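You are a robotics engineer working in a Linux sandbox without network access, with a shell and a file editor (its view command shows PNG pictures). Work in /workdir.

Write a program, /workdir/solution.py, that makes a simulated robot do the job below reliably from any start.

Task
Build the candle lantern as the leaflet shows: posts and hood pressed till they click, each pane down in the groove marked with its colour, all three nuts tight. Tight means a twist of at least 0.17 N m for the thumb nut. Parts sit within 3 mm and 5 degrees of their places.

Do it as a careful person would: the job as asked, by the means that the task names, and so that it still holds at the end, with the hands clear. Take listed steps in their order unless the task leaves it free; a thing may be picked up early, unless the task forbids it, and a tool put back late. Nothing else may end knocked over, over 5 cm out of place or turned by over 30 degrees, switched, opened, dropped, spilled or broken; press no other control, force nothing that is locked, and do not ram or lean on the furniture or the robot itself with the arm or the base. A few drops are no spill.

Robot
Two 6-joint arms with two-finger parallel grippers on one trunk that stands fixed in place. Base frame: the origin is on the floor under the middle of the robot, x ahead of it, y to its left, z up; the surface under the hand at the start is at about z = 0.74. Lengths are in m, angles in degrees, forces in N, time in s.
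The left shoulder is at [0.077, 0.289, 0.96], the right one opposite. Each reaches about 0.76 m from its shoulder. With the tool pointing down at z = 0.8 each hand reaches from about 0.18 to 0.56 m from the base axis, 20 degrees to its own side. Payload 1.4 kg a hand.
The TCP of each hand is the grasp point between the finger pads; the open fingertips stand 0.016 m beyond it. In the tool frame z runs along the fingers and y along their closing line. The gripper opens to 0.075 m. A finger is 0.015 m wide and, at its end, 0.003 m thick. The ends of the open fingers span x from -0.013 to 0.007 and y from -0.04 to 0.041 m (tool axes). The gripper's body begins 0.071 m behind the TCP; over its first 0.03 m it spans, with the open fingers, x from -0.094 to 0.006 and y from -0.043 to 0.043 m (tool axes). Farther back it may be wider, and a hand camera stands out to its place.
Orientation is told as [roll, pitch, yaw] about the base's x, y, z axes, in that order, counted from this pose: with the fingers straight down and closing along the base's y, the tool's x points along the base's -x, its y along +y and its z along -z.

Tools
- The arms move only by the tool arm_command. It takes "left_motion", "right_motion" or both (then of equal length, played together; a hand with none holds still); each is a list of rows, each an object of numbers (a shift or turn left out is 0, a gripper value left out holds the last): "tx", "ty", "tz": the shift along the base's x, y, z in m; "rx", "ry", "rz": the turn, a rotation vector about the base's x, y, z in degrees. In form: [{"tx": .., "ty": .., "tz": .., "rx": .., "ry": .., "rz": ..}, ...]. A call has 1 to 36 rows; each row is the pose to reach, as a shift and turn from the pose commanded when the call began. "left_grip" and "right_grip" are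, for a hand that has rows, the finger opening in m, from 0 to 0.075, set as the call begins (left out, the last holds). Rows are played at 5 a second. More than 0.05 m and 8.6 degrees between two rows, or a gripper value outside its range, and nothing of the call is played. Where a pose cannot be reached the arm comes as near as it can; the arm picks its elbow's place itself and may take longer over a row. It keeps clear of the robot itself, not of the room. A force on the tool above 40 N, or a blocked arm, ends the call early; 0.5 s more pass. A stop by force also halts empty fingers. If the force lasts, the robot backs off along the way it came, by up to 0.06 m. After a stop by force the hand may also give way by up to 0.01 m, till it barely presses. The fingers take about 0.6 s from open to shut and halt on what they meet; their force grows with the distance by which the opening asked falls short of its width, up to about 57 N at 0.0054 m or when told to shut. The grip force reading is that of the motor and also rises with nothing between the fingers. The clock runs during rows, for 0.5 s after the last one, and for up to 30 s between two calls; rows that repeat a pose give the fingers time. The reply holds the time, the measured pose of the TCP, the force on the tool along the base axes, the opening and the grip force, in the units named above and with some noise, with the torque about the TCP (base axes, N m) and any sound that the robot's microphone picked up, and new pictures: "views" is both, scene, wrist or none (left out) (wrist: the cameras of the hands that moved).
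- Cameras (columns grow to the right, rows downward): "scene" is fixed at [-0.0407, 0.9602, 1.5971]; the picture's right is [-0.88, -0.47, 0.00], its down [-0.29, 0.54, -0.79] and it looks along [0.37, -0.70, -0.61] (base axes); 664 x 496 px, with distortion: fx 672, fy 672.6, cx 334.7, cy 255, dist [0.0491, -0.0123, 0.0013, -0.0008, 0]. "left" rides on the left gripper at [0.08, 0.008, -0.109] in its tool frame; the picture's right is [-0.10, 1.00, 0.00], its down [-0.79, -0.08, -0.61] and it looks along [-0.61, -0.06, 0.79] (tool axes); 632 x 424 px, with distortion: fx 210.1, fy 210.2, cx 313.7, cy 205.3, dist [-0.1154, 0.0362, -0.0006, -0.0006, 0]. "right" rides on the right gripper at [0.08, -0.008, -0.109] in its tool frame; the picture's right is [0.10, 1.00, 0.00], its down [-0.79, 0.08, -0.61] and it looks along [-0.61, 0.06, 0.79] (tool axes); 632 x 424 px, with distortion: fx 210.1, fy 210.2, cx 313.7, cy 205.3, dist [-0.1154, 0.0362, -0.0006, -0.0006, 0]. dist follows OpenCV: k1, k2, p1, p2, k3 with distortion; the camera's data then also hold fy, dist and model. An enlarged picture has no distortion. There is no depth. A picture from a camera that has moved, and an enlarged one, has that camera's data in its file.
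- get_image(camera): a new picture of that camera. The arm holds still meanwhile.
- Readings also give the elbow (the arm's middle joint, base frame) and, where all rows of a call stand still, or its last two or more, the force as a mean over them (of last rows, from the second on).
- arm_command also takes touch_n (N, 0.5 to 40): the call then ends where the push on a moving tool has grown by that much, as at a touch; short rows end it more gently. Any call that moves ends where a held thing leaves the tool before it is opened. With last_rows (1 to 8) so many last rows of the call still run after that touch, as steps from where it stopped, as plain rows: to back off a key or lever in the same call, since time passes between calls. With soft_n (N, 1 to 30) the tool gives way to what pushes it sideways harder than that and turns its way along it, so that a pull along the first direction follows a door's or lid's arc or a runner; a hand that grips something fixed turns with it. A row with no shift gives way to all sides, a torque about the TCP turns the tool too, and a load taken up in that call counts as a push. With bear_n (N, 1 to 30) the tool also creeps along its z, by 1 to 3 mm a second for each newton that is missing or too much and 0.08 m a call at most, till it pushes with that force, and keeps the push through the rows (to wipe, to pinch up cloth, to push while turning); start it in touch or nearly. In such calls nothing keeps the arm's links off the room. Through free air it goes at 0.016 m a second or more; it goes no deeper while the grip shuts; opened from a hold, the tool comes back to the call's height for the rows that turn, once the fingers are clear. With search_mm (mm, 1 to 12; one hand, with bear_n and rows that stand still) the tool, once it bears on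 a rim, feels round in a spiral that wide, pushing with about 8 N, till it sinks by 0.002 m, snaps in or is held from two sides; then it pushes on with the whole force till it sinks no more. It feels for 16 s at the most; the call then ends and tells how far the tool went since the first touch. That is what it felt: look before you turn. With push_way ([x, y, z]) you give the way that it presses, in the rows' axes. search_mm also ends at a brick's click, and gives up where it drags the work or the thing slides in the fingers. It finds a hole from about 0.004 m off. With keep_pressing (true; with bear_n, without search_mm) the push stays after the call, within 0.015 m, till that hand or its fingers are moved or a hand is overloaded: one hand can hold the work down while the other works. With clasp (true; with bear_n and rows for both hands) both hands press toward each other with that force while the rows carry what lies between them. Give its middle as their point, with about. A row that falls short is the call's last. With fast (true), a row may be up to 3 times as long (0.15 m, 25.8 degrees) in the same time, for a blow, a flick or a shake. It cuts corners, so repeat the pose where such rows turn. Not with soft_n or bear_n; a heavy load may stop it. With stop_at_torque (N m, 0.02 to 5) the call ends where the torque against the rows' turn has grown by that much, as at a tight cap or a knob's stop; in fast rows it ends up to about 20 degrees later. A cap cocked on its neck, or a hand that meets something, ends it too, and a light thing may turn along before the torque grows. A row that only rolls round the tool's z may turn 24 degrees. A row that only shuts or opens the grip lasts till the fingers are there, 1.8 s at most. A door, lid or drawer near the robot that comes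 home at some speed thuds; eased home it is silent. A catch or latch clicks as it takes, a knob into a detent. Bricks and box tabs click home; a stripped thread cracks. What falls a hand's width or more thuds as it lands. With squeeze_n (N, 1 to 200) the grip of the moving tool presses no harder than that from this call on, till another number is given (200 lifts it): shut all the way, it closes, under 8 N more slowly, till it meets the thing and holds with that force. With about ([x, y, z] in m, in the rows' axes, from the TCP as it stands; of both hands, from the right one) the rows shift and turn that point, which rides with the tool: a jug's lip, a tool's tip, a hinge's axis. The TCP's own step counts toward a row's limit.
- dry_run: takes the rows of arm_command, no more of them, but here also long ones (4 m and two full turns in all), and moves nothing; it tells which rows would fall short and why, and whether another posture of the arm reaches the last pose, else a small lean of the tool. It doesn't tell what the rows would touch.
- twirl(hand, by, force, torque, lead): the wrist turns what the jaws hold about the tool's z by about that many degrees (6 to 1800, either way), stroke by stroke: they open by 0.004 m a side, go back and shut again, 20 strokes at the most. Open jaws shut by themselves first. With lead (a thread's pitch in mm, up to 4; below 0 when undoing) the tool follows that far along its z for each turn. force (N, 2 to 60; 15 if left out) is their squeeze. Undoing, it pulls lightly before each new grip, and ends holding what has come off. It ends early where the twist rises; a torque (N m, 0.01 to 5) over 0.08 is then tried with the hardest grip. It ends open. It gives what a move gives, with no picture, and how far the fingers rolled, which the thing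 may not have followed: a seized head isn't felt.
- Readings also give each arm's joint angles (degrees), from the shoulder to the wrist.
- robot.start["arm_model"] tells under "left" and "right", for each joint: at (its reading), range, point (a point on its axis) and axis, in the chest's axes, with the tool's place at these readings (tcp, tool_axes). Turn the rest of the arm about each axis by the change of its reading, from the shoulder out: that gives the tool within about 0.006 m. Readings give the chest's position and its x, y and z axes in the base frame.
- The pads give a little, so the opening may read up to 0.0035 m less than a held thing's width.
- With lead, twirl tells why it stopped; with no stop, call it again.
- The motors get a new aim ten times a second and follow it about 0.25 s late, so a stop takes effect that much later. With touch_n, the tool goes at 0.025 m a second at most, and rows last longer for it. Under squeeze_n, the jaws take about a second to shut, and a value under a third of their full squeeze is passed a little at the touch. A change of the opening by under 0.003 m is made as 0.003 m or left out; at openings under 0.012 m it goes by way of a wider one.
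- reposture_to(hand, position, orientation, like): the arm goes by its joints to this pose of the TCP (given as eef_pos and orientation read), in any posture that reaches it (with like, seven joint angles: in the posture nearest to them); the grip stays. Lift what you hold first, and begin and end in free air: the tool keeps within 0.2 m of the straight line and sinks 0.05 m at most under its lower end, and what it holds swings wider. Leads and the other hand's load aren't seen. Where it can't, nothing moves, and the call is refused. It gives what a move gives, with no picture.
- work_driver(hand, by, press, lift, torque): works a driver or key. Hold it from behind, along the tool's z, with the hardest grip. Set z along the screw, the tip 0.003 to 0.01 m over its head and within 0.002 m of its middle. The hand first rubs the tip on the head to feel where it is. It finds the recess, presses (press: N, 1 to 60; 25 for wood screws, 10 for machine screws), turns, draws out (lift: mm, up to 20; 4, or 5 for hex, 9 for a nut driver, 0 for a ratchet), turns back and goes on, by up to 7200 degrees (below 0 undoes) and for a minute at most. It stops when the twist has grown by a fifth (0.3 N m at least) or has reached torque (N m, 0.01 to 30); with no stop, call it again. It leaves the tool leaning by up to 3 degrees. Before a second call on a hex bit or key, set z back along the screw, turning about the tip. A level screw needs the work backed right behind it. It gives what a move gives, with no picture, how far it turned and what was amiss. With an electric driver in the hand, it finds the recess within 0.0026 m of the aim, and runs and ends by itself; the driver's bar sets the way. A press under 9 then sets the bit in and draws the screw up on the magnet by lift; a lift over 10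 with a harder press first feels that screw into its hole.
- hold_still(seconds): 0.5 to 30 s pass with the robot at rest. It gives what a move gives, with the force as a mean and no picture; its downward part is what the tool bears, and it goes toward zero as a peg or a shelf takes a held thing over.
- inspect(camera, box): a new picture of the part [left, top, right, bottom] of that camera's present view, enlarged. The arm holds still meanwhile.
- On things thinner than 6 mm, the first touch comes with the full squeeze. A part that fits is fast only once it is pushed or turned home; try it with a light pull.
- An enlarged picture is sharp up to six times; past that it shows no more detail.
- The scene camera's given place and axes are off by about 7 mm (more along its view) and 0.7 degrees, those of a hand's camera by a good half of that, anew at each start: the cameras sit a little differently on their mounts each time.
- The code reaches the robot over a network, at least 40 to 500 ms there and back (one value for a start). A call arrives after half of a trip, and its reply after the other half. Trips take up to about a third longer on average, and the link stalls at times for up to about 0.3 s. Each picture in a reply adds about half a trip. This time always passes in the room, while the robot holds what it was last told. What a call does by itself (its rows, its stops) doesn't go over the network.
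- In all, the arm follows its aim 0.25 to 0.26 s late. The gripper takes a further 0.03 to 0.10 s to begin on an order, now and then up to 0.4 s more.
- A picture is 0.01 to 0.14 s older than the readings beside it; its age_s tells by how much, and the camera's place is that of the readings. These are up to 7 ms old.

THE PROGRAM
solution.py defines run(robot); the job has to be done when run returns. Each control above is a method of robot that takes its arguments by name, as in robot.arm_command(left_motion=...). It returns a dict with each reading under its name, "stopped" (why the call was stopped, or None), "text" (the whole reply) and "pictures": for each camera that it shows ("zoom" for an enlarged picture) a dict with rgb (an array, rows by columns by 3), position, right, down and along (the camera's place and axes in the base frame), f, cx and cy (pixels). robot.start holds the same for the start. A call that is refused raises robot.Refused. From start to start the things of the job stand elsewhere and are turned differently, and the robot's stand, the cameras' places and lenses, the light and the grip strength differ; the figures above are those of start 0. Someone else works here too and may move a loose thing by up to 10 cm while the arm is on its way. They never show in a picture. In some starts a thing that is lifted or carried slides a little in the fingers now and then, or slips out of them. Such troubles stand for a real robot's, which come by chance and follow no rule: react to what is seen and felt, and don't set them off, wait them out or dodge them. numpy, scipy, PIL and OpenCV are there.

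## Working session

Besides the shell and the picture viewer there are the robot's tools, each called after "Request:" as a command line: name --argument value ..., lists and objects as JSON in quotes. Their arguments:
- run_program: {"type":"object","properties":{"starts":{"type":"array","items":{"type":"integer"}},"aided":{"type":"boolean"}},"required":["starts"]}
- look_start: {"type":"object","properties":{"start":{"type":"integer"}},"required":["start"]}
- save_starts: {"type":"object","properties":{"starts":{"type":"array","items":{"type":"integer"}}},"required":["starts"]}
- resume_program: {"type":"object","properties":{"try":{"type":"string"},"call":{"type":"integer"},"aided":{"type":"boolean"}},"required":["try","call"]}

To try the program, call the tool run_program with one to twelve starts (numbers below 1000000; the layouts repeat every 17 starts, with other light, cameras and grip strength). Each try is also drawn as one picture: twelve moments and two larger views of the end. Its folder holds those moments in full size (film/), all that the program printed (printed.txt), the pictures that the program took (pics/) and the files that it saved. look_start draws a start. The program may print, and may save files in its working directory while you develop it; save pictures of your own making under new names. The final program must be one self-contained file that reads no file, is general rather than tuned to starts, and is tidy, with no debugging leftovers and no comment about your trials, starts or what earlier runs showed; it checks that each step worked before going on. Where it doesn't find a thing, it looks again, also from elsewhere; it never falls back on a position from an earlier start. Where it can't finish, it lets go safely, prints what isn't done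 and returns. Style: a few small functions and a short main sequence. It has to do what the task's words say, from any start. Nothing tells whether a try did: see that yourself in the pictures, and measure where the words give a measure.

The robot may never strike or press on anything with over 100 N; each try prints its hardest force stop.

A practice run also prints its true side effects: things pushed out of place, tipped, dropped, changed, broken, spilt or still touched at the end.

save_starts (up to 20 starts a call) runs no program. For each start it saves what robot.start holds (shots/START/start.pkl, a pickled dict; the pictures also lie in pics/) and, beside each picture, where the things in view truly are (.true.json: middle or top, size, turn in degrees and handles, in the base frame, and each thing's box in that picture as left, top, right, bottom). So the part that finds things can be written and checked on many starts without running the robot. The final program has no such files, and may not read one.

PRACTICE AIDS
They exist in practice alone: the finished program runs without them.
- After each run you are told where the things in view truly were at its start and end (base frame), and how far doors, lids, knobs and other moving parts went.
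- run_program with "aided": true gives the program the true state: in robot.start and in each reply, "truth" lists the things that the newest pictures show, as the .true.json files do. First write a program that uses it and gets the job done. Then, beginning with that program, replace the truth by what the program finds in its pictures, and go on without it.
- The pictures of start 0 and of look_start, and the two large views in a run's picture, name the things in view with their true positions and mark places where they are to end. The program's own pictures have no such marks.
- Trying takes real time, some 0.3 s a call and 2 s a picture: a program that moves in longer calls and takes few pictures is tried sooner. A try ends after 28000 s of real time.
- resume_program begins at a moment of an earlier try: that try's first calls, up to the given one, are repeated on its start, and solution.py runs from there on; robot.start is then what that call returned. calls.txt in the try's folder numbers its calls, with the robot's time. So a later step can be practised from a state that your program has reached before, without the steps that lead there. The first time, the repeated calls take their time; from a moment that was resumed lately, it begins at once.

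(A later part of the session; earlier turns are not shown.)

View /workdir/tmp/a.png

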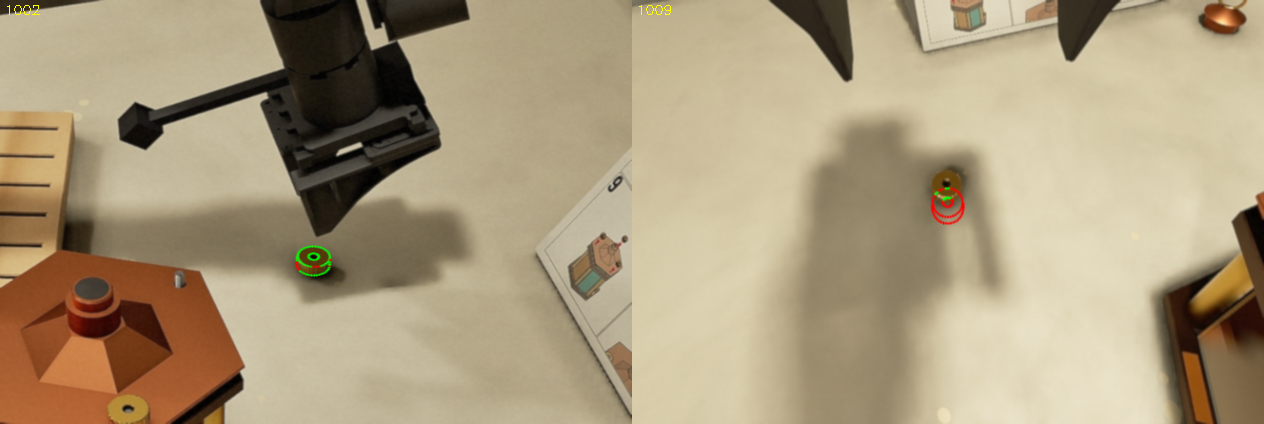

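```bash
cd /workdir && wc -l src/*.py && cat build.sh && cat src/a_geometry.py src/b_shapes.py
```

```text
   111 src/a_geometry.py
   266 src/b_shapes.py
   197 src/c_vision.py
   307 src/d_arm.py
   253 src/e_cell.py
   276 src/f_survey.py
   122 src/g_plan.py
   271 src/h_skills.py
   161 src/w_main.py
    82 src/y_dev.py
    25 src/z_exp.py
    16 src/z_lag.py
    72 src/z_nut.py
     8 src/z_over.py
  2167 total
#!/bin/bash
cd /workdir/src
if [ "$1" = final ]; then cat [a-w]_*.py | grep -v '#DEV' > ../solution.py; else cat [a-w]_*.py y_dev.py > ../dev/lib.py; cat ../dev/lib.py ${1:-z_exp.py} > ../solution.py; fi
python3 -m py_compile ../solution.py
"""Build the candle lantern.

Every part is known as a wire model that is fitted to the edges in the pictures.  The same fits
calibrate the arms.  One hand carries a part, while its own camera and that of the other hand
line the part up with its place, and see afterwards that it sits there.
"""
import contextlib
import functools
import itertools
from dataclasses import dataclass

import cv2
import numpy as np
from scipy.spatial import ConvexHull, cKDTree
from scipy.spatial.transform import Rotation

TABLE = 0.74
UP = np.array([0.0, 0.0, 1.0])
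DOWN = np.diag([-1.0, 1.0, -1.0])
DEGREE = np.pi / 180


class Trouble(Exception):
    """A step did not work out."""


# ---------------------------------------------------------------- poses (4 x 4 matrices)

def norm(v):
    return np.linalg.norm(v, axis=-1)


def unit(v):
    return v / norm(v)[..., None]


def spin(vector):
    return cv2.Rodrigues(np.asarray(vector, float))[0]


def spin_vector(matrix):
    return cv2.Rodrigues(np.ascontiguousarray(matrix[:3, :3]))[0][:, 0]


def pose(position=(0, 0, 0), axes=np.eye(3)):
    result = np.eye(4)
    result[:3, :3], result[:3, 3] = axes, position
    return result


def turned(degrees):
    return pose(axes=spin(UP * degrees * DEGREE))


def standing(position, degrees=0):
    return pose((*position[:2], TABLE)) @ turned(degrees)


def raised(place, height):
    return pose(UP * height) @ place


def heading(vector):
    return np.arctan2(vector[1], vector[0]) / DEGREE


def inverse(place):
    return pose(-place[:3, 3] @ place[:3, :3], place[:3, :3].T)


def apply(place, points):
    return points @ place[:3, :3].T + place[:3, 3]


def nudge(place, step):
    """The place after a shift and turn (six numbers) along its own axes."""
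    return place @ pose(step[:3], spin(step[3:]))


def gap(start, end):
    """The nudge that leads from one place to another."""
    change = inverse(start) @ end
    return np.r_[change[:3, 3], spin_vector(change)]


def carry(place):
    """The matrix that tells a small nudge of a place in the axes that the place is given in."""
    (x, y, z), axes = place[:3, 3], place[:3, :3]
    result = np.zeros((6, 6))
    result[:3, :3] = result[3:, 3:] = axes
    result[:3, 3:] = np.array([(0, -z, y), (z, 0, -x), (-y, x, 0)]) @ axes
    return result


def line(start, end, step=0.01, degrees=4):
    """Evenly spaced places on the straight way, without the first."""
    change = gap(start, end)
    count = int(max(norm(change[:3]) / step, norm(change[3:]) / DEGREE / degrees)) + 1
    return [nudge(start, change * (k + 1) / count) for k in range(count)]


def doubt(across, height, lean, turn):
    """How far a pose may be off (m and degrees), as the columns of a matrix of nudges."""
    return np.diag([across, across, height, lean * DEGREE, lean * DEGREE, turn * DEGREE])


def joined(*doubts):
    values, vectors = np.linalg.eigh(sum(d @ d.T for d in doubts))
    return vectors * np.sqrt(np.maximum(values, 1e-14))


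# ---------------------------------------------------------------- wire models

class Solid:
    """A convex body, by its corners and its faces (normal and offset)."""

    def __init__(self, corners, faces):
        self.corners, self.faces = corners, faces
        self.middle = corners.mean(0)
        self.radius = norm(corners - self.middle).max()

    def at(self, place):
        return Solid(apply(place, self.corners), self.faces @ inverse(place))


class Shape:
    """Edges (point, direction, side seen from), cones, solids, points on the skin, and the edges' contrast."""

    def __init__(self, edges=np.zeros((0, 3, 3)), cones=(), solids=(), skin=np.zeros((0, 3)), contrast=0.08):
        self.edges, self.cones, self.solids, self.skin = edges, list(cones), list(solids), skin
        self.contrast = contrast

    def __add__(self, other):
        return Shape(np.r_[self.edges, other.edges], self.cones + other.cones,
                     self.solids + other.solids, np.r_[self.skin, other.skin], self.contrast)

    def at(self, place):
        edges = self.edges @ place[:3, :3].T
        edges[:, 0] += place[:3, 3]
        return Shape(edges, [(apply(place, ends), radii) for ends, radii in self.cones],
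                     [s.at(place) for s in self.solids], apply(place, self.skin), self.contrast)

    def around(self, radius, angles):
        return sum((self.at(turned(a) @ pose((radius, 0, 0))) for a in angles), Shape())

    def outline(self, eye):
        """Points and directions of the edges that face the eye, and of the cones' contours."""
        edges = self.edges[((eye - self.edges[:, 0]) * self.edges[:, 2]).sum(1) >= 0]
        points, ways = [edges[:, 0]], [edges[:, 1]]
        for (a, b), (r0, r1) in self.cones:
            axis = unit(b - a)
            height = (eye - a) @ axis
            out = eye - a - axis * height
            cosine = (r0 + (r1 - r0) * height / norm(b - a)) / norm(out)
            aside = np.cross(axis, unit(out)) * np.sqrt(max(0, 1 - cosine ** 2))
            for side in (1, -1) if abs(cosine) < 1 else ():
                way = cosine * unit(out) + side * aside
                points.append(spaced(a + r0 * way, b + r1 * way, 0.003))
                ways.append(np.tile(unit(points[-1][1] - points[-1][0]), (len(points[-1]), 1)))
        return np.concatenate(points), np.concatenate(ways)


def hidden(points, eye, solids):
    """Which of the points lie behind one of the solids."""
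    result = np.zeros(len(points), bool)
    rays = unit(points - eye)
    for body in solids:
        middle = body.middle - eye
        near = np.flatnonzero(middle @ middle - (rays @ middle) ** 2 < body.radius ** 2)
        if len(near):
            a = points[near] @ body.faces[:, :3].T + body.faces[:, 3] + 0.00025
            b = body.faces[:, :3] @ eye + body.faces[:, 3] + 0.00025
            t = a / np.where(a == b, 1e-12, a - b)
            result[near] |= np.where(b < a, t, 0).max(1, initial=0) < np.where(b >= a, t, 1).min(1, initial=1)
    return result


def spaced(a, b, step):
    count = max(2, round(norm(b - a) / step))
    return a + (b - a) * ((np.arange(count) + 0.5) / count)[:, None]


def polygon(count, radius, z):
    angles = np.arange(count) * 2 * np.pi / count
    return np.c_[radius * np.cos(angles), radius * np.sin(angles), np.full(count, z)]


def oblong(x, y, z):
    return np.array([(x, y, z), (-x, y, z), (-x, -y, z), (x, -y, z)], float)


def strokes(starts, ends, step=0.003):
    return Shape(np.array([(point, unit(b - a), (0, 0, 0))
                           for a, b in zip(starts, ends) for point in spaced(a, b, step)]))


def loop(corners, step=0.003):
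    return strokes(corners, np.roll(corners, -1, 0), step)


def ring(radius, z, inside=False, step=0.002):
    """A circle; one inside a hole shows from the far side only."""
    points = polygon(max(16, round(2 * np.pi * radius / step)), radius, z)
    out = points * (1, 1, 0) / radius
    return Shape(np.stack([points, np.cross(UP, out), (UP - out) * inside], 1))


def solid(*corners):
    corners = np.concatenate(corners).astype(float)
    hull = ConvexHull(corners)
    skin = []
    for a, b, c in corners[hull.simplices]:
        n = int(max(norm(b - a), norm(c - a), norm(c - b)) / 0.004) + 1
        i, j = np.triu_indices(n + 1)
        skin.append(a + np.outer(i, b - c) / n + np.outer(j, c - a) / n)
    skin = np.concatenate(skin)
    keep = np.unique(np.round(skin / (0.006, 0.006, 0.003)), axis=0, return_index=True)[1]
    return Shape(solids=[Solid(corners, np.unique(hull.equations.round(7), axis=0))], skin=skin[keep])


def block(low, high):
    return solid(list(itertools.product(*zip(low, high))))


def cage(lower, upper, step=0.003):
    return loop(lower, step) + loop(upper, step) + strokes(lower, upper, step)


def prism(lower, upper, step=0.003):
    return cage(lower, upper, step) + solid(lower, upper)


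def cone(r0, z0, r1, z1):
    contour = Shape(cones=[(np.outer((z0, z1), UP), (r0, r1))])
    return contour + solid(polygon(16, r0, z0), polygon(16, r1, z1))


def tube(radius, z0, z1):
    return cone(radius, z0, radius, z1)


def drum(radius, z0, z1):
    return tube(radius, z0, z1) + ring(radius, z0) + ring(radius, z1)


# ---------------------------------------------------------------- the parts of the kit

CORNERS, SIDES = range(0, 360, 60), range(30, 360, 60)
RODS, POST_HOLES = CORNERS[::2], CORNERS[1::2]
CORNER_RADIUS, GROOVE_RADIUS, MARK_RADIUS = 0.074, 0.0641, 0.0738
PITCH = 0.036  # between the parts in a rack
THREAD = 0.0063  # how far a nut is screwed down from where it first comes to rest


def slots(z):
    mouth = loop(oblong(0.0041, 0.0286, z), 0.004) + loop(oblong(0.0021, 0.0266, z - 0.002), 0.004)
    return mouth.around(GROOVE_RADIUS, SIDES)


def base_shape():
    plate = cage(polygon(6, 0.0918, 0), polygon(6, 0.0918, 0.016))
    plate += Shape(solids=solid(polygon(6, 0.0918, 0), polygon(6, 0.0918, 0.014)).solids,
                   skin=solid(polygon(6, 0.0918, 0), polygon(6, 0.0918, 0.016)).skin)
    recess = ring(0.0275, 0.016) + ring(0.0264, 0.0141, True)
    mark = loop(oblong(0.004, 0.015, 0.0161), 0.002)
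    hole = ring(0.00615, 0.016) + ring(0.0048, 0.0144, True)
    rod = tube(0.00287, 0.016, 0.148) + ring(0.0024, 0.1487)
    return (plate + recess + slots(0.016) + mark.around(MARK_RADIUS, SIDES)
            + hole.around(CORNER_RADIUS, POST_HOLES) + rod.around(CORNER_RADIUS, RODS))


def frame_shape():
    def bar(height):
        return solid(*[polygon(6, r, z)[:2] for r in (0.0623, 0.092) for z in (0, height)])

    rims = cage(polygon(6, 0.092, 0), polygon(6, 0.092, 0.012))
    rims += loop(polygon(6, 0.0623, 0)) + loop(polygon(6, 0.0623, 0.012))
    bars = Shape(solids=bar(0.0098).solids, skin=bar(0.012).skin).around(0, CORNERS)
    hole = ring(0.0054, 0.012) + ring(0.0038, 0.0104, True)
    return rims + bars + slots(0.012) + hole.around(CORNER_RADIUS, CORNERS)


def roof_shape():
    plate = prism(polygon(6, 0.092, 0.0128), polygon(6, 0.092, 0.0145))
    hip = prism(polygon(6, 0.048, 0.0145), polygon(6, 0.0189, 0.036))
    chimney = tube(0.0159, 0.036, 0.056) + ring(0.0159, 0.056) + tube(0.0123, 0.056, 0.0647)
    return plate + hip + chimney + ring(0.0109, 0.066) + ring(0.0036, 0.0145).around(CORNER_RADIUS, RODS)


def cup_shape():
    wall = Shape(cones=tube(0.0253, 0, 0.018).cones, solids=tube(0.0253, 0, 0.015).solids,
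                 skin=tube(0.0253, 0, 0.018).skin)
    return wall + ring(0.0253, 0) + ring(0.0253, 0.018) + ring(0.0231, 0.018) + ring(0.021, 0.0151, True)


def candle_shape():
    body = tube(0.0198, 0.001, 0.0587) + ring(0.0198, 0.001) + ring(0.0188, 0.06)
    return Shape(contrast=0.035) + body + tube(0.001, 0.06, 0.07)


def post_shape():
    return tube(0.0044, 0.001, 0.009) + drum(0.00644, 0.009, 0.105) + tube(0.0029, 0.105, 0.1135) + ring(0.0018, 0.115)


def nut_shape():
    return tube(0.0123, 0.0045, 0.013) + ring(0.0123, 0.0045) + ring(0.0119, 0.014) + ring(0.0038, 0.014)


def hood_shape():
    eye = Shape(skin=tube(0.012, 0.028, 0.053).skin)
    return tube(0.0172, 0, 0.017) + ring(0.0172, 0) + ring(0.0222, 0.0172) + cone(0.0222, 0.0172, 0.004, 0.028) + eye


@dataclass(frozen=True)
class Grip:
    """Where to take a part: the point between the pads, the width there, and how low the fingertips go."""
    point: tuple
    width: float
    floor: float
    yaws: tuple = (0,)


@dataclass(frozen=True, eq=False)
class Kind:
    """A sort of part.  It looks the same after a turn by its period; a round one has none.

    On the way to its seat it must be lined up at each of the mouths (heights above the seat).
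    """
    name: str
    shape: Shape
    hue: float
    period: int
    grip: Grip = None
    mouths: tuple = ()
    weight: float = 0.5
    clicks: bool = False

    def turns(self):
        return [turned(a) for a in range(0, 360, self.period or 15)]


def corner(angle, radius, z):
    return turned(angle) @ pose((radius, 0, z))


BRASS, COPPER, BEECH, WALNUT, GLASS, WAX = 0.66, 0.27, 0.58, -1, -2, -3
BASE = Kind('base', base_shape(), WALNUT, 120,
            Grip((CORNER_RADIUS, 0, 0.12), 0.006, 0.107, (90, 70, 110, 270, 250, 290)), weight=4.5)
CUP = Kind('cup', cup_shape(), BRASS, 0, Grip((0, 0, 0.014), 0.0506, 0.0095), (0.005,), 0.8)
CANDLE = Kind('candle', candle_shape(), WAX, 0, Grip((0, 0, 0.05), 0.04, 0.04), (0.015,), 0.7)
SLEEVE = Kind('sleeve', drum(0.00644, 0, 0.096) + ring(0.0055, 0.096), BRASS, 0,
              Grip((0, 0, 0.085), 0.013, 0.074), (0.133,))
POST = Kind('post', post_shape(), BRASS, 0, Grip((0, 0, 0.094), 0.013, 0.083), (0.009,), 0.9, True)
FRAME = Kind('frame', frame_shape(), WALNUT, 60, Grip((0, 0.0668, 0.008), 0.0257, 0.003, (0, 180)), (0.037, 0.01), 0.9)
PANE = Kind('pane', prism(oblong(0.0015, 0.026, 0), oblong(0.0015, 0.026, 0.125)), GLASS, 180,
            Grip((0, 0, 0.122), 0.003, 0.117, (90,)), (0.1155, 0.0075), 0.4)
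ROOF = Kind('roof', roof_shape(), COPPER, 120, Grip((0, 0, 0.049), 0.032, 0.04, range(0, 120, 15)), (0.0122,), 2)
NUT = Kind('nut', nut_shape(), BRASS, 0, Grip((0, 0, 0.009), 0.025, 0.0035), (0.0055,))
HOOD = Kind('hood', hood_shape(), COPPER, 0, Grip((0, 0, 0.0172), 0.0445, 0.008), (0.0103,), 0.5, True)
POST_RACK = Kind('post rack', prism(oblong(0.0245, 0.112, 0), oblong(0.0245, 0.112, 0.0155), 0.005), BEECH, 360)
PANE_RACK = Kind('pane rack', prism(oblong(0.111, 0.0367, 0), oblong(0.111, 0.0367, 0.025), 0.005), BEECH, 180)
SEATS = {
    CUP: [pose((0, 0, 0.011))],
    CANDLE: [pose((0, 0, 0.014))],
    SLEEVE: [corner(a, CORNER_RADIUS, 0.016) for a in RODS],
    POST: [corner(a, CORNER_RADIUS, 0.007) for a in POST_HOLES],
    FRAME: [pose((0, 0, 0.112))],
    PANE: [corner(a, GROOVE_RADIUS, 0.0085) for a in SIDES],
    ROOF: [pose((0, 0, 0.124))],
    NUT: [corner(a, CORNER_RADIUS, 0.138 + THREAD) for a in RODS],
    HOOD: [pose((0, 0, 0.1797))]}
RACKED = {
    POST_RACK: [(POST, pose((0, (k + 0.5) * PITCH, 0.007))) for k in range(3)]
               + [(SLEEVE, pose((0, -(k + 0.5) * PITCH, 0.016))) for k in range(3)],
    PANE_RACK: [(PANE, pose(((k - 2.5) * PITCH, 0, 0.006))) for k in range(6)]}
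```

```bash
cd /workdir && cat src/c_vision.py
```

```text
# ---------------------------------------------------------------- fitting wire models to pictures

class View:
    """An enlarged picture, the place of its camera, and the robot's own solids in it."""

    def __init__(self, picture, camera):
        self.focal, self.centre = picture['f'], np.array([picture['cx'], picture['cy']])
        self.light = cv2.GaussianBlur((picture['rgb'].astype('f4') / 255) ** 2, (0, 0), 0.8)
        self.size = np.array(self.light.shape[1::-1])
        self.camera, self.posture = camera, camera.posture(picture)
        self.place, self.blur, self.hiders, self.maps = camera.placed(self.posture)[0], np.zeros((6, 6)), [], {}

    def project(self, points):
        seen = apply(inverse(self.place), points)
        return seen[..., :2] / np.maximum(seen[..., 2:], 0.01) * self.focal + self.centre

    def shows(self, pixels):
        return ((pixels > 3) & (pixels < self.size - 4)).all(-1)

    def gather(self, maps, layers, points):
        """The values of maps (of any scale) at points; 0 outside the picture."""
        pixels = self.project(points)
        index = ((pixels + 0.5) * maps.shape[2] / self.size[0]).astype(int)
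        index = np.clip(index, 0, np.array(maps.shape[:0:-1]) - 1)
        return np.where(self.shows(pixels), maps[layers, index[..., 1], index[..., 0]], 0).astype('f4')

    def edge_maps(self, blur, contrast):
        """Blurred maps of the edges' strength, for eight directions."""
        if (blur, contrast) not in self.maps:
            scale = 1 if blur < 4 else 0.5
            image = cv2.resize(255 * np.sqrt(self.light), None, fx=scale, fy=scale, interpolation=cv2.INTER_AREA)
            gx, gy = (cv2.Sobel(image, -1, *order, scale=1 / 8) for order in ((1, 0), (0, 1)))
            xx, yy, xy = (np.einsum('ijk,ijk->ij', a, b) for a, b in ((gx, gx), (gy, gy), (gx, gy)))
            power, angle = (xx + yy) / (image.mean(2) + 30) ** 2, np.arctan2(2 * xy, xx - yy)
            strength = power / (power + contrast ** 2)
            layers = (strength * np.exp(6 * np.cos(angle - np.float32(k * np.pi / 4)) - 6) for k in range(8))
            layers = (cv2.GaussianBlur(cv2.GaussianBlur(m, (0, 0), 1) ** 2, (0, 0), blur * scale) for m in layers)
            self.maps[blur, contrast] = np.sqrt(np.array(list(layers)) * blur * scale).astype('f2')
        return self.maps[blur, contrast]

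    def tint(self, hue):
        """A map of how well each pixel's colour goes with a material."""
        colour = np.sqrt(self.light)
        colour *= 0.5 / np.median(colour[::4, ::4], (0, 1))
        red, green, blue = colour.transpose(2, 0, 1)
        strength = (colour.max(2) - colour.min(2)) / (colour.max(2) + 0.05)
        if hue == WAX:
            return np.clip(2 - 5 * strength, 0, 1) * np.clip(10 * green - 2.8, 0, 1)
        if hue == WALNUT:
            return np.clip(4.5 - 10 * red, 0, 1) * np.clip(12 * (red - blue) / (red + 0.05), 0, 1)
        if hue == GLASS:
            return np.clip(5 * strength - 0.7, 0, 1)
        shade = (green - blue) / np.maximum(red - blue, 0.01)
        return np.clip(5 * strength - 0.7, 0, 1) * np.exp(-((shade - hue) / 0.3) ** 2)

    def crossings(self, pixels, normals, reach, contrast):
        """Offsets and strengths of the picture's edges along short lines through pixels."""
        steps = np.arange(-reach - 2, reach + 2.1, 0.5)
        spots = pixels[:, None] + steps[:, None] * normals[:, None]
        along = normals[:, None, ::-1] * (1, -1)
        profile = sum(cv2.remap(self.light, (spots + k * along).astype('f4'), None, cv2.INTER_LINEAR,
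                                borderMode=cv2.BORDER_REPLICATE) for k in (-1.5, 0, 1.5)) / 3
        slope, level = norm(profile[:, 2:] - profile[:, :-2]), profile[:, 2:-2].mean(2) + 1e-4
        a, b, c = slope[:, :-2], slope[:, 1:-1], slope[:, 2:]
        power, peak = (b / (2 * level + 0.235 * np.sqrt(level))) ** 2, (b > a) & (b >= c)
        offsets = steps[2:-2] + 0.25 * (a - c) / np.minimum(a - 2 * b + c, -1e-6)
        return offsets * peak, power / (power + contrast ** 2) * peak


class Outline:
    """The edge points of a shape that one view shows."""

    def __init__(self, view, shape, place, hiders=()):
        eye = view.place[:3, 3]
        self.view, self.contrast = view, shape.contrast
        self.points, self.ways = shape.outline(apply(inverse(place), eye))
        spots = apply(place, self.points)
        keep = view.shows(view.project(spots)) & ((spots - eye) @ view.place[:3, 2] > 0.02)
        keep &= abs((unit(spots - eye) * (self.ways @ place[:3, :3].T)).sum(1)) < 0.98
        keep[keep] &= ~hidden(self.points[keep], apply(inverse(place), eye), shape.solids)
        keep[keep] &= ~hidden(spots[keep], eye, [*hiders, *view.hiders])
        self.points, self.ways = self.points[keep], self.ways[keep]

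    def drawn(self, place):
        """Pixels, the edges' normals there, and how the pixels move as the place is nudged."""
        view, local = self.view, inverse(self.view.place) @ place
        seen = apply(local, self.points)
        slopes = (local[:2, :3] - seen[:, :2, None] / seen[:, 2:, None] * local[2, :3]) * view.focal / seen[:, 2:, None]
        normals = unit(np.einsum('nij,nj->ni', slopes, self.ways))[:, ::-1] * (1, -1)
        slopes = np.concatenate([slopes, np.cross(self.points[:, None], slopes)], 2)
        return view.project(apply(place, self.points)), normals, slopes

    def sample(self, place, count):
        """Some of the points, with the layer of the edge maps that each belongs to."""
        some = np.random.default_rng(0).permutation(len(self.points))[:count]
        normals = self.drawn(place)[1][some]
        return self.points[some], np.round(np.arctan2(normals[:, 1], normals[:, 0]) * 8 / np.pi).astype(int) % 8

    def measure(self, place, width):
        """For each point: the slope of its offset, the offset of the nearest edge, and a weight."""
        pixels, normals, slopes = self.drawn(place)
        offsets, strengths = self.view.crossings(pixels, normals, int(2.5 * width) + 1, self.contrast)
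        weights = strengths ** 2 * np.exp(-0.5 * (offsets / width) ** 2)
        best = np.arange(len(pixels)), weights.argmax(1)
        return np.einsum('ni,nij->nj', normals, slopes), offsets[best], weights[best]


@dataclass
class Fit:
    """A fitted place, how firmly the pictures hold it, and the share of the edges that they show."""
    place: np.ndarray
    firmness: np.ndarray
    quality: float


def outlines(views, shape, place, hiders):
    found = [Outline(view, shape, place, hiders) for view in views]
    return [outline for outline in found if len(outline.points) >= 12]


def search(traces, place, spread):
    """Try random places within the spread, from coarse to fine, and return the best."""
    random = np.random.default_rng(0)
    samples = [trace.sample(place, 200 // len(traces)) for trace in traces]
    motion = np.concatenate([trace.drawn(place)[2] for trace in traces]) @ spread
    _, reach, ways = np.linalg.svd(motion.reshape(-1, 6) / np.sqrt(len(motion)), full_matrices=False)
    best, scatter = np.zeros((1, 6)), 1.2 * np.eye(6)
    for blur in [b for b in (12, 12, 6, 6, 3, 3, 1.5, 1.5) if b <= max(norm(reach) / 2, 3)]:
        tries = np.r_[best, random.choice(best, 1000) + random.normal(size=(1000, 6)) @ scatter]
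        steps = tries @ spread.T
        turns = Rotation.from_rotvec(steps[:, 3:]).as_matrix().transpose(0, 2, 1)
        score = sum(trace.view.gather(trace.view.edge_maps(blur, trace.contrast), layers,
                                      apply(place, points @ turns + steps[:, None, :3])).sum(1)
                    for trace, (points, layers) in zip(traces, samples))
        best = tries[np.argsort(0.004 * (tries ** 2).sum(1) - score / (score.max() + 1e-9))[:30]]
        scatter = np.minimum(0.7 * blur / (reach + 1e-9), 0.5)[:, None] * ways
    return nudge(place, spread @ best[0])


def fit(views, shape, guess, spread, hiders=()):
    """The place near the guess where the shape's edges lie on those of the pictures.

    The unknowns are a nudge within the spread, and for each view one within its own blur.
    """
    traces = outlines(views, shape, guess, hiders)
    place = search(traces, guess, spread) if traces else guess
    step = np.r_[np.linalg.solve(spread, gap(guess, place)), np.zeros(6 * len(views))]
    local = carry(inverse(guess))
    mixes = {view: np.hstack([spread] + [local @ other.blur * (other is view) for other in views]) for view in views}
    for widths in ((3, 2, 1.5), (1.5, 1, 1, 1)):
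        traces = outlines(views, shape, place, hiders)
        if not traces:
            return Fit(guess, np.zeros((6, 6)), 0)
        for width in widths:
            measures = [trace.measure(nudge(guess, mixes[trace.view] @ step), width) for trace in traces]
            slopes, offsets, weights = map(np.concatenate, zip(*measures))
            mixed = np.concatenate([m[0] @ mixes[trace.view] for m, trace in zip(measures, traces)])
            trust = weights / (1.5 * width) ** 2
            step += np.linalg.solve(mixed.T * trust @ mixed + np.eye(len(step)), mixed.T * trust @ offsets - step)
            place = nudge(guess, spread @ step[:6])
    return Fit(place, slopes.T * trust @ slopes, weights.mean())


def likeness(view, shape, hue, starts, spots):
    """How well colours and edges go with a shape, for each of the starts moved to each of the spots."""
    tint, skin = view.tint(hue)[None], shape.skin[::len(shape.skin) // 30 + 1]
    scores = np.array([view.gather(tint, 0, spots[:, None] + apply(start, skin)).mean(1) for start in starts])
    scores[scores < 0.3] = 0
    patches = np.round(spots[:, :2] / 0.1) @ (1, 100)
    for start, score in zip(starts, scores):
        for patch in np.unique(patches[score > 0]):
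            near = (patches == patch) & (score > 0)
            place = pose(spots[near].mean(0)) @ start
            points, layers = Outline(view, shape, place).sample(place, 100)
            edges = view.gather(view.edge_maps(3, shape.contrast), layers, spots[near, None] + apply(start, points))
            score[near] *= edges.sum(1) / (len(points) + 10)
    return scores


def scan(views, shape, hue, starts, spots, hiders):
    """The likeliest places of a shape, as one of the starts moved to one of the spots."""
    scores, counts = np.zeros((len(starts), len(spots))), np.full(len(spots), 0.5)
    for view in views:
        shown = view.shows(view.project(spots))
        shown[shown] = ~hidden(spots[shown] + 0.015 * UP, view.place[:3, 3], hiders + view.hiders)
        if shown.any():
            scores[:, shown] += likeness(view, shape, hue, starts, spots[shown])
            counts += shown
    scores, places = scores / counts, []
    least = 0.3 * scores.max(initial=0.03)
    while len(places) < 5 and scores.max(initial=0) > least:
        k, spot = np.unravel_index(scores.argmax(), scores.shape)
        places.append(pose(spots[spot]) @ starts[k])
        scores[:, norm(spots - spots[spot]) < max(0.02, 0.4 * np.ptp(shape.skin, axis=0)[:2].min())] = 0
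    return places
```

```bash
cd /workdir && cat src/d_arm.py
```

```text
# ---------------------------------------------------------------- cameras and arms

LINKS = np.array([(0, 0, 0), (0.02, 0, 0), (0, 0, 0.264), (0.245, 0, 0.06), (0, 0, -0.074), (0, 0, 0)])
TOOL = pose((-0.044, 0, -0.1663), DOWN)
AXES = np.eye(3)[[2, 1, 1, 1, 0, 2]]
UPPER_ARM, FOREARM, STRAIGHT = 0.264, np.hypot(0.245, 0.06), -np.arctan2(0.245, 0.06)
LOWEST = np.array([-110, -50, STRAIGHT / DEGREE + 14, -172, -80, -112]) * DEGREE
HIGHEST = np.array([110, 110, 78, -8, 80, 112]) * DEGREE
MASSES = np.array([0, 1.47, 0.98, 0.47, 0.4, 0.65])
CENTRES = np.array([(0, 0, 0, 1), (0, 0, 0.13, 1), (0.12, 0, 0.055, 1), (0, 0, -0.055, 1), (0, 0, 0, 1),
                    (0, 0, -0.08, 1)])
LIMBS = (block((-0.045, -0.045, 0), (0.045, 0.045, 0.3)), block((-0.04, -0.045, 0.01), (0.29, 0.045, 0.11)),
         block((-0.045, -0.06, -0.12), (0.075, 0.06, 0.04)))
STIFFNESS = np.array([80, 80, 80, 10, 10, 10])
WIDE = 0.075

# A joint's true angle differs from its reading by an offset, by sag and slack under its load, by
# play as the motor pulls and by a gain.  The shoulder and the camera sit a little off as well.
USUAL_ERRORS = np.r_[[0] * 6, 0, 0.0007, 0.0007, 0.005, 0.006, 0, [0] * 6,
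                     -0.0028, -0.0007, -0.0002, -0.0003, -0.0008, -0.0007, [0] * 18]
ERROR_SIZES = np.r_[[0.02] * 3, [0.05] * 3, 1e-6, 0.001, 0.0015, 0.005, 0.008, 1e-6,
                    [1e-6] * 3, 0.002, 0.002, 1e-6, [0.0005] * 6, [0.006] * 6,
                    [0.003] * 3, [0.006] * 3, 0.003, 0.003, 0.006, [0.007] * 3]

# A joint rests off its aim by an offset and by friction, each with a share that grows with its
# load, and by the weight of what is held.
USUAL_LAGS = np.r_[[0] * 6, [-0.02] * 6, np.array([0.2, 0.12, 0.28, 0.3, 0.25, 0.33]) * DEGREE, 0, 0.08, 0.05, 0.05, 0.08, 0, 0]
LAG_SIZES = np.r_[[0.002] * 6, [0.025] * 6, [0.0015] * 6, [0.025] * 6, 0]


def chain(shoulder, angles):
    """The places of the six joints and of the tool."""
    places = [shoulder]
    for link, axis, angle in zip(LINKS, AXES, angles):
        places.append(places[-1] @ pose(link, spin(axis * angle)))
    return np.array(places[1:] + [places[-1] @ TOOL])


def unchain(shoulder, tool):
    """The joint angles for a place of the tool; out of reach the elbow is straight."""
    wrist = inverse(shoulder) @ tool @ inverse(TOOL)
    x, y, z = wrist[:3, 3]
    swing = np.arctan2(y, x)
    axes = spin(-swing * UP) @ wrist[:3, :3]
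    pitch = np.arctan2(axes[0, 2], axes[2, 2])
    out, up = np.hypot(x, y) - 0.02 + 0.074 * np.sin(pitch), z + 0.074 * np.cos(pitch)
    bend = np.arccos(np.clip((out ** 2 + up ** 2 - UPPER_ARM ** 2 - FOREARM ** 2) / (2 * UPPER_ARM * FOREARM), -1, 1))
    lean = np.arctan2(out, up) - np.arctan2(FOREARM * np.sin(bend), UPPER_ARM + FOREARM * np.cos(bend))
    return np.array([swing, lean, bend + STRAIGHT, pitch - lean - bend - STRAIGHT,
                     -np.arcsin(np.clip(axes[1, 2], -1, 1)), np.arctan2(axes[1, 0], axes[1, 1])])


def joint_axes(places):
    return np.einsum('nij,nj->ni', places[:6, :3, :3], AXES)


def joint_loads(places):
    """The torques that the arm's weight puts on the joints."""
    moments = np.einsum('nij,nj->ni', places[:6, :2], CENTRES) * MASSES[:, None]
    levers = np.cumsum(moments[::-1], 0)[::-1] - np.cumsum(MASSES[::-1])[::-1, None] * places[:6, :2, 3]
    axes = joint_axes(places)
    return 9.81 * (levers[:, 0] * axes[:, 1] - levers[:, 1] * axes[:, 0])


def pointing(point, yaw, tilt):
    """The tool at a point, leaning from straight down by tilt toward the heading yaw."""
    return pose(point) @ turned(yaw) @ pose(axes=spin((0, -tilt * DEGREE, 0)) @ DOWN)


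def camera_place(picture):
    left, _, right = np.linalg.svd(np.c_[picture['right'], picture['down'], picture['along']])
    return pose(picture['position'], left @ right)


@functools.lru_cache(None)
def hand_shape(opening):
    """Tips (2), fingers (4), body, motor, camera and its strut as solids in the tool's axes."""
    levels = [(0.016, -0.005, 0.003), (-0.012, -0.031, 0.008), (-0.05, -0.069, 0.024), (-0.075, -0.1, 0.037)]
    shape = Shape()
    for pair, side in itertools.product(zip(levels, levels[1:]), (1, -1)):
        shape += solid([(x, side * (opening / 2 + y), z)
                        for z, back, thickness in pair for x in (0.007, back) for y in (0, thickness)])
    camera = block((-0.012, -0.019, -0.024), (0.012, 0.019, 0)).at(pose((0.08, 0, -0.109), spin((0, -0.66, 0))))
    return (shape + block((-0.096, -0.055, -0.105), (0.008, 0.055, -0.071))
            + block((-0.08, -0.036, -0.21), (-0.008, 0.036, -0.105))
            + camera + block((-0.02, -0.012, -0.137), (0.085, 0.012, -0.118)))


def finger_shape(opening):
    """The edges of the fingers as their own camera sees them."""
    outer = np.array([(0.0068, 0.0031, 0.014), (0.007, 0.0076, -0.012), (0.0071, 0.0226, -0.048)])
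    inner = np.array([(-0.0055, 0, 0.014), (-0.0172, 0.0001, 0.0016), (-0.0549, 0.0027, -0.04)])
    end = np.array([(0.0065, 0.0002, 0.016), (0.0065, 0.002, 0.016)])
    edges = sum((strokes(p[:-1], p[1:], 0.0015) for p in (outer, inner, end, end)), Shape()).edges
    edges[:, 0, 1] += opening / 2
    return Shape(np.r_[edges, edges * (1, -1, 1)])


class Camera:
    """The fixed camera, with what is known of how far it sits from its given place."""

    def __init__(self, robot, name):
        self.robot, self.name, self.lens = robot, name, robot.start['pictures'][name]
        self.mount = camera_place(self.lens)
        self.expect(np.zeros(6), np.array([0.005, 0.005, 0.01, 0.01, 0.01, 0.01]))

    def expect(self, usual, sizes):
        self.usual, self.sizes, self.errors, self.spread = usual, sizes, usual.copy(), np.diag(sizes)

    def given_place(self):
        return self.mount

    def posture(self, picture=None):
        return None

    def placed(self, posture):
        """The camera's true place, and how it moves with each of the errors."""
        place = nudge(self.mount, self.errors)
        return place, carry(place)

    def look(self, points, margin):
        """An enlarged picture of a point, or of several, with a margin around."""
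        seen = apply(inverse(self.placed(self.posture())[0]), np.reshape(points, (-1, 1, 3)))
        rays = (seen[..., :2] + margin * np.array([(1, 0), (-1, 0), (0, 1), (0, -1)])) / np.maximum(seen[..., 2:], 0.03)
        rays = rays.reshape(-1, 2)
        square = np.minimum((rays ** 2).sum(1, keepdims=True), 3)
        k1, k2 = self.lens['dist'][:2]
        pixels = rays * (1 + k1 * square + k2 * square ** 2) * self.lens['f'] + (self.lens['cx'], self.lens['cy'])
        size = np.array(self.lens['rgb'].shape[1::-1])
        low = np.clip(pixels.min(0), 0, size - 60)
        box = np.r_[low, np.clip(pixels.max(0), low + 60, size)].astype(int).tolist()
        return View(self.ask('inspect', camera=self.name, box=box)['pictures']['zoom'], self)

    def ask(self, control, **arguments):
        try:
            return getattr(self.robot, control)(**arguments)
        except self.robot.Refused as refusal:
            raise Trouble(refusal) from None


class Arm(Camera):
    """An arm and its camera.  Angles are as read; places are true ones."""

    def __init__(self, robot, name):
        super().__init__(robot, name)
        self.expect(USUAL_ERRORS, ERROR_SIZES)
        self.side = 1 if name == 'left' else -1
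        self.shoulder = pose(np.add(robot.start['chest position'], (0.06, 0.3 * self.side, 0)).round(3))
        self.read(robot.start)
        self.mount = inverse(chain(self.shoulder, self.angles)[-1]) @ self.mount
        self.lags, self.lag_cover = USUAL_LAGS.copy(), np.diag(LAG_SIZES ** 2)
        self.children, self.shut, self.clicked = [], False, False
        self.take_over()

    def read(self, reply):
        self.reply = reply
        axes = Rotation.from_euler('xyz', reply[self.name + '_orientation'], degrees=True).as_matrix() @ DOWN
        self.angles = unchain(self.shoulder, pose(reply[self.name + '_eef_pos'], axes))
        self.opening = reply[self.name + '_grip_width']

    def take_over(self):
        """Command the pose that the arm stands in, so that the command is known."""
        self.aim, reply = self.angles, self.reply
        self.read(self.ask('reposture_to', hand=self.name, position=list(reply[self.name + '_eef_pos']),
                           orientation=list(reply[self.name + '_orientation']),
                           like=list(reply[self.name + '_joint angles'])))

    def causes(self, angles, lag=np.zeros(6)):
        loads = joint_loads(chain(self.shoulder, angles))
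        return np.array([np.ones(6), loads, np.tanh(loads / 0.05), np.clip(lag / 0.004, -1, 1),
                         angles - (0, 0.5, 0, -1.2, 0, 0)])

    def slip(self, causes):
        return (self.errors[:30].reshape(5, 6) * causes).sum(0)

    def places(self, angles, lag=np.zeros(6)):
        return chain(nudge(self.shoulder, self.errors[30:36]), angles + self.slip(self.causes(angles, lag)))

    @property
    def place(self):
        return self.places(*self.posture())[-1]

    def posture(self, picture=None):
        if picture:
            self.angles = unchain(self.shoulder, camera_place(picture) @ inverse(self.mount))
        return self.angles, self.aim - self.angles

    def placed(self, posture):
        places = self.places(*posture)
        place, axes = places[-1] @ nudge(self.mount, self.errors[36:]), joint_axes(places)
        screws = np.c_[np.cross(places[:6, :3, 3], axes), axes].T
        return place, np.hstack([screws * cause for cause in self.causes(*posture)]
                                + [carry(self.shoulder), carry(place)])

    def solve(self, tool):
        """The angles that bring the tool to a place, or None."""
        true = angles = unchain(nudge(self.shoulder, self.errors[30:36]), tool)
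        near_trunk = true[1] < 0 and -UPPER_ARM * np.sin(true[1]) * np.sin(true[0]) * self.side > 0.07
        if near_trunk or (true < LOWEST - 0.1).any() or (true > HIGHEST + 0.1).any():
            return None
        for _ in range(2):
            angles = true - self.slip(self.causes(angles))
        return angles if (angles > LOWEST).all() and (angles < HIGHEST).all() else None

    def shape(self):
        return hand_shape(round(self.opening, 3)).at(self.place)

    def limbs(self):
        return sum((limb.at(place) for limb, place in zip(LIMBS, self.places(self.angles)[1:])), Shape())

    def command(self, rows, **options):
        reply = self.ask('arm_command', **{self.name + '_motion': rows}, **options)
        self.read(reply)
        self.clicked |= 'snap' in reply['text'] or 'click' in reply['text']
        if reply['stopped'] or 'out of reach' in reply['text']:
            self.take_over()
        if reply['stopped']:
            raise Trouble(reply['stopped'])

    def play(self, aims, opening=None):
        """Command these angles one after the other."""
        aims, tools = [self.aim, *aims], [chain(self.shoulder, a)[-1] for a in (self.aim, *aims)]
        k = 1
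        while k < len(aims):
            change = gap(tools[k - 1], tools[k])
            if norm(change[:3]) < 0.045 and norm(change[3:]) < 8.4 * DEGREE:
                k += 1
            else:
                aims.insert(k, (aims[k - 1] + aims[k]) / 2)
                tools.insert(k, chain(self.shoulder, aims[k])[-1])
        for k in range(0, len(aims) - 1, 36):
            start, *rest = tools[k:k + 37]
            rows = [np.r_[t[:3, 3] - start[:3, 3], spin_vector(t @ inverse(start)) / DEGREE] for t in rest]
            self.aim = aims[k + len(rest)]
            self.command([dict(zip(('tx', 'ty', 'tz', 'rx', 'ry', 'rz'), r.tolist())) for r in rows],
                         **({} if opening is None else {self.name + '_grip': min(opening, WIDE)}))

    def lag_terms(self, angles, lead):
        places = self.places(angles)
        loads = joint_loads(places) / STIFFNESS
        held = (places[-1] @ self.children[0].local if self.children else places[-1])[:3, 3]
        return np.c_[np.eye(6), np.diag(loads), np.diag(lead), np.diag(lead * abs(loads)), self.bearing(angles, held, UP)]

    def aiming(self, angles, lead=np.zeros(6)):
        """The aim that brings the arm to these angles, if each joint comes from below (1) or above (-1)."""
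        return angles + self.lag_terms(angles, lead) @ self.lags

    def expect_weight(self, weight):
        self.lag_cover[-1], self.lag_cover[:, -1] = 0, 0
        self.lags[-1], self.lag_cover[-1, -1] = weight, (0.4 * weight) ** 2

    def leading(self, path):
        """Aims for a path of angles that lead each joint by its friction, and the last lead."""
        rest, last, aims = self.aiming(self.angles), self.angles, []
        lead = np.clip((self.aim - rest) / np.maximum(self.aiming(last, np.ones(6)) - rest, 0.001), -1, 1)
        for angles in path:
            lead, last = np.clip(lead + (angles - last) / (0.12 * DEGREE), -1, 1), angles
            aims.append(self.aiming(angles, lead))
        return aims, lead

    def learn(self, lead):
        """Learn from where the arm has come to rest in free air."""
        places, terms = self.places(self.angles), self.lag_terms(self.angles, lead)
        axes = joint_axes(places)
        by_tool = np.linalg.inv(np.c_[np.cross(axes, places[-1, :3, 3] - places[:6, :3, 3]), axes].T)
        noise = by_tool @ doubt(0.0009, 0.0009, 0.2, 0.2) ** 2 @ by_tool.T + np.diag((0.02 - 0.018 * abs(lead)) ** 2)
        self.lag_cover[:6, :6] += np.eye(6) * 0.0003 ** 2
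        surprise = self.aim - self.angles - terms @ self.lags
        firmness = np.linalg.inv(terms @ self.lag_cover @ terms.T + noise)
        gain = self.lag_cover @ terms.T @ firmness / max(1, surprise @ firmness @ surprise / 15)
        self.lags, self.lag_cover = self.lags + gain @ surprise, self.lag_cover - gain @ terms @ self.lag_cover

    def glide(self, path, opening=None, free=True):
        """Follow a path of angles and ease into its end."""
        before = [self.angles, *path][-2]
        aims, lead = self.leading([*path[:-1], *(before + share * (path[-1] - before) for share in (0.6, 0.9, 1))])
        self.play(aims, opening)
        if free:
            self.learn(lead)
        say(f'    glide {self.name} miss',((path[-1]-self.angles)/DEGREE).round(2),'lead',lead.round(1),'mm',(1e3*(self.place-self.places(path[-1])[-1])[:3,3]).round(1),'w %.2f'%self.lags[-1])  #DEV

    def way(self, tools):
        path = [self.solve(tool) for tool in tools]
        if any(angles is None for angles in path):
            raise Trouble('out of reach')
        return path

    def move(self, tool, step=0.01, free=True):
        self.glide(self.way(line(self.place, tool, step)), free=free)

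    def bearing(self, angles, point, force, twist=0.0):
        """How far the aim must lie beyond the angles to give a force at a point, and a twist to the left."""
        places = self.places(angles)
        axes = joint_axes(places)
        return (np.cross(axes, point - places[:6, :3, 3]) @ force + twist * axes[:, 2]) / STIFFNESS

    def relax(self):
        self.play([self.aiming(self.angles)])

    def grip(self, opening, squeeze=200):
        self.shut = opening == 0
        self.command([{}], squeeze_n=squeeze, **{self.name + '_grip': min(opening, WIDE)})

    def grips(self, kind):
        return self.shut and max(kind.grip.width - 0.005, 0.0008) < self.opening < kind.grip.width + 0.003
```

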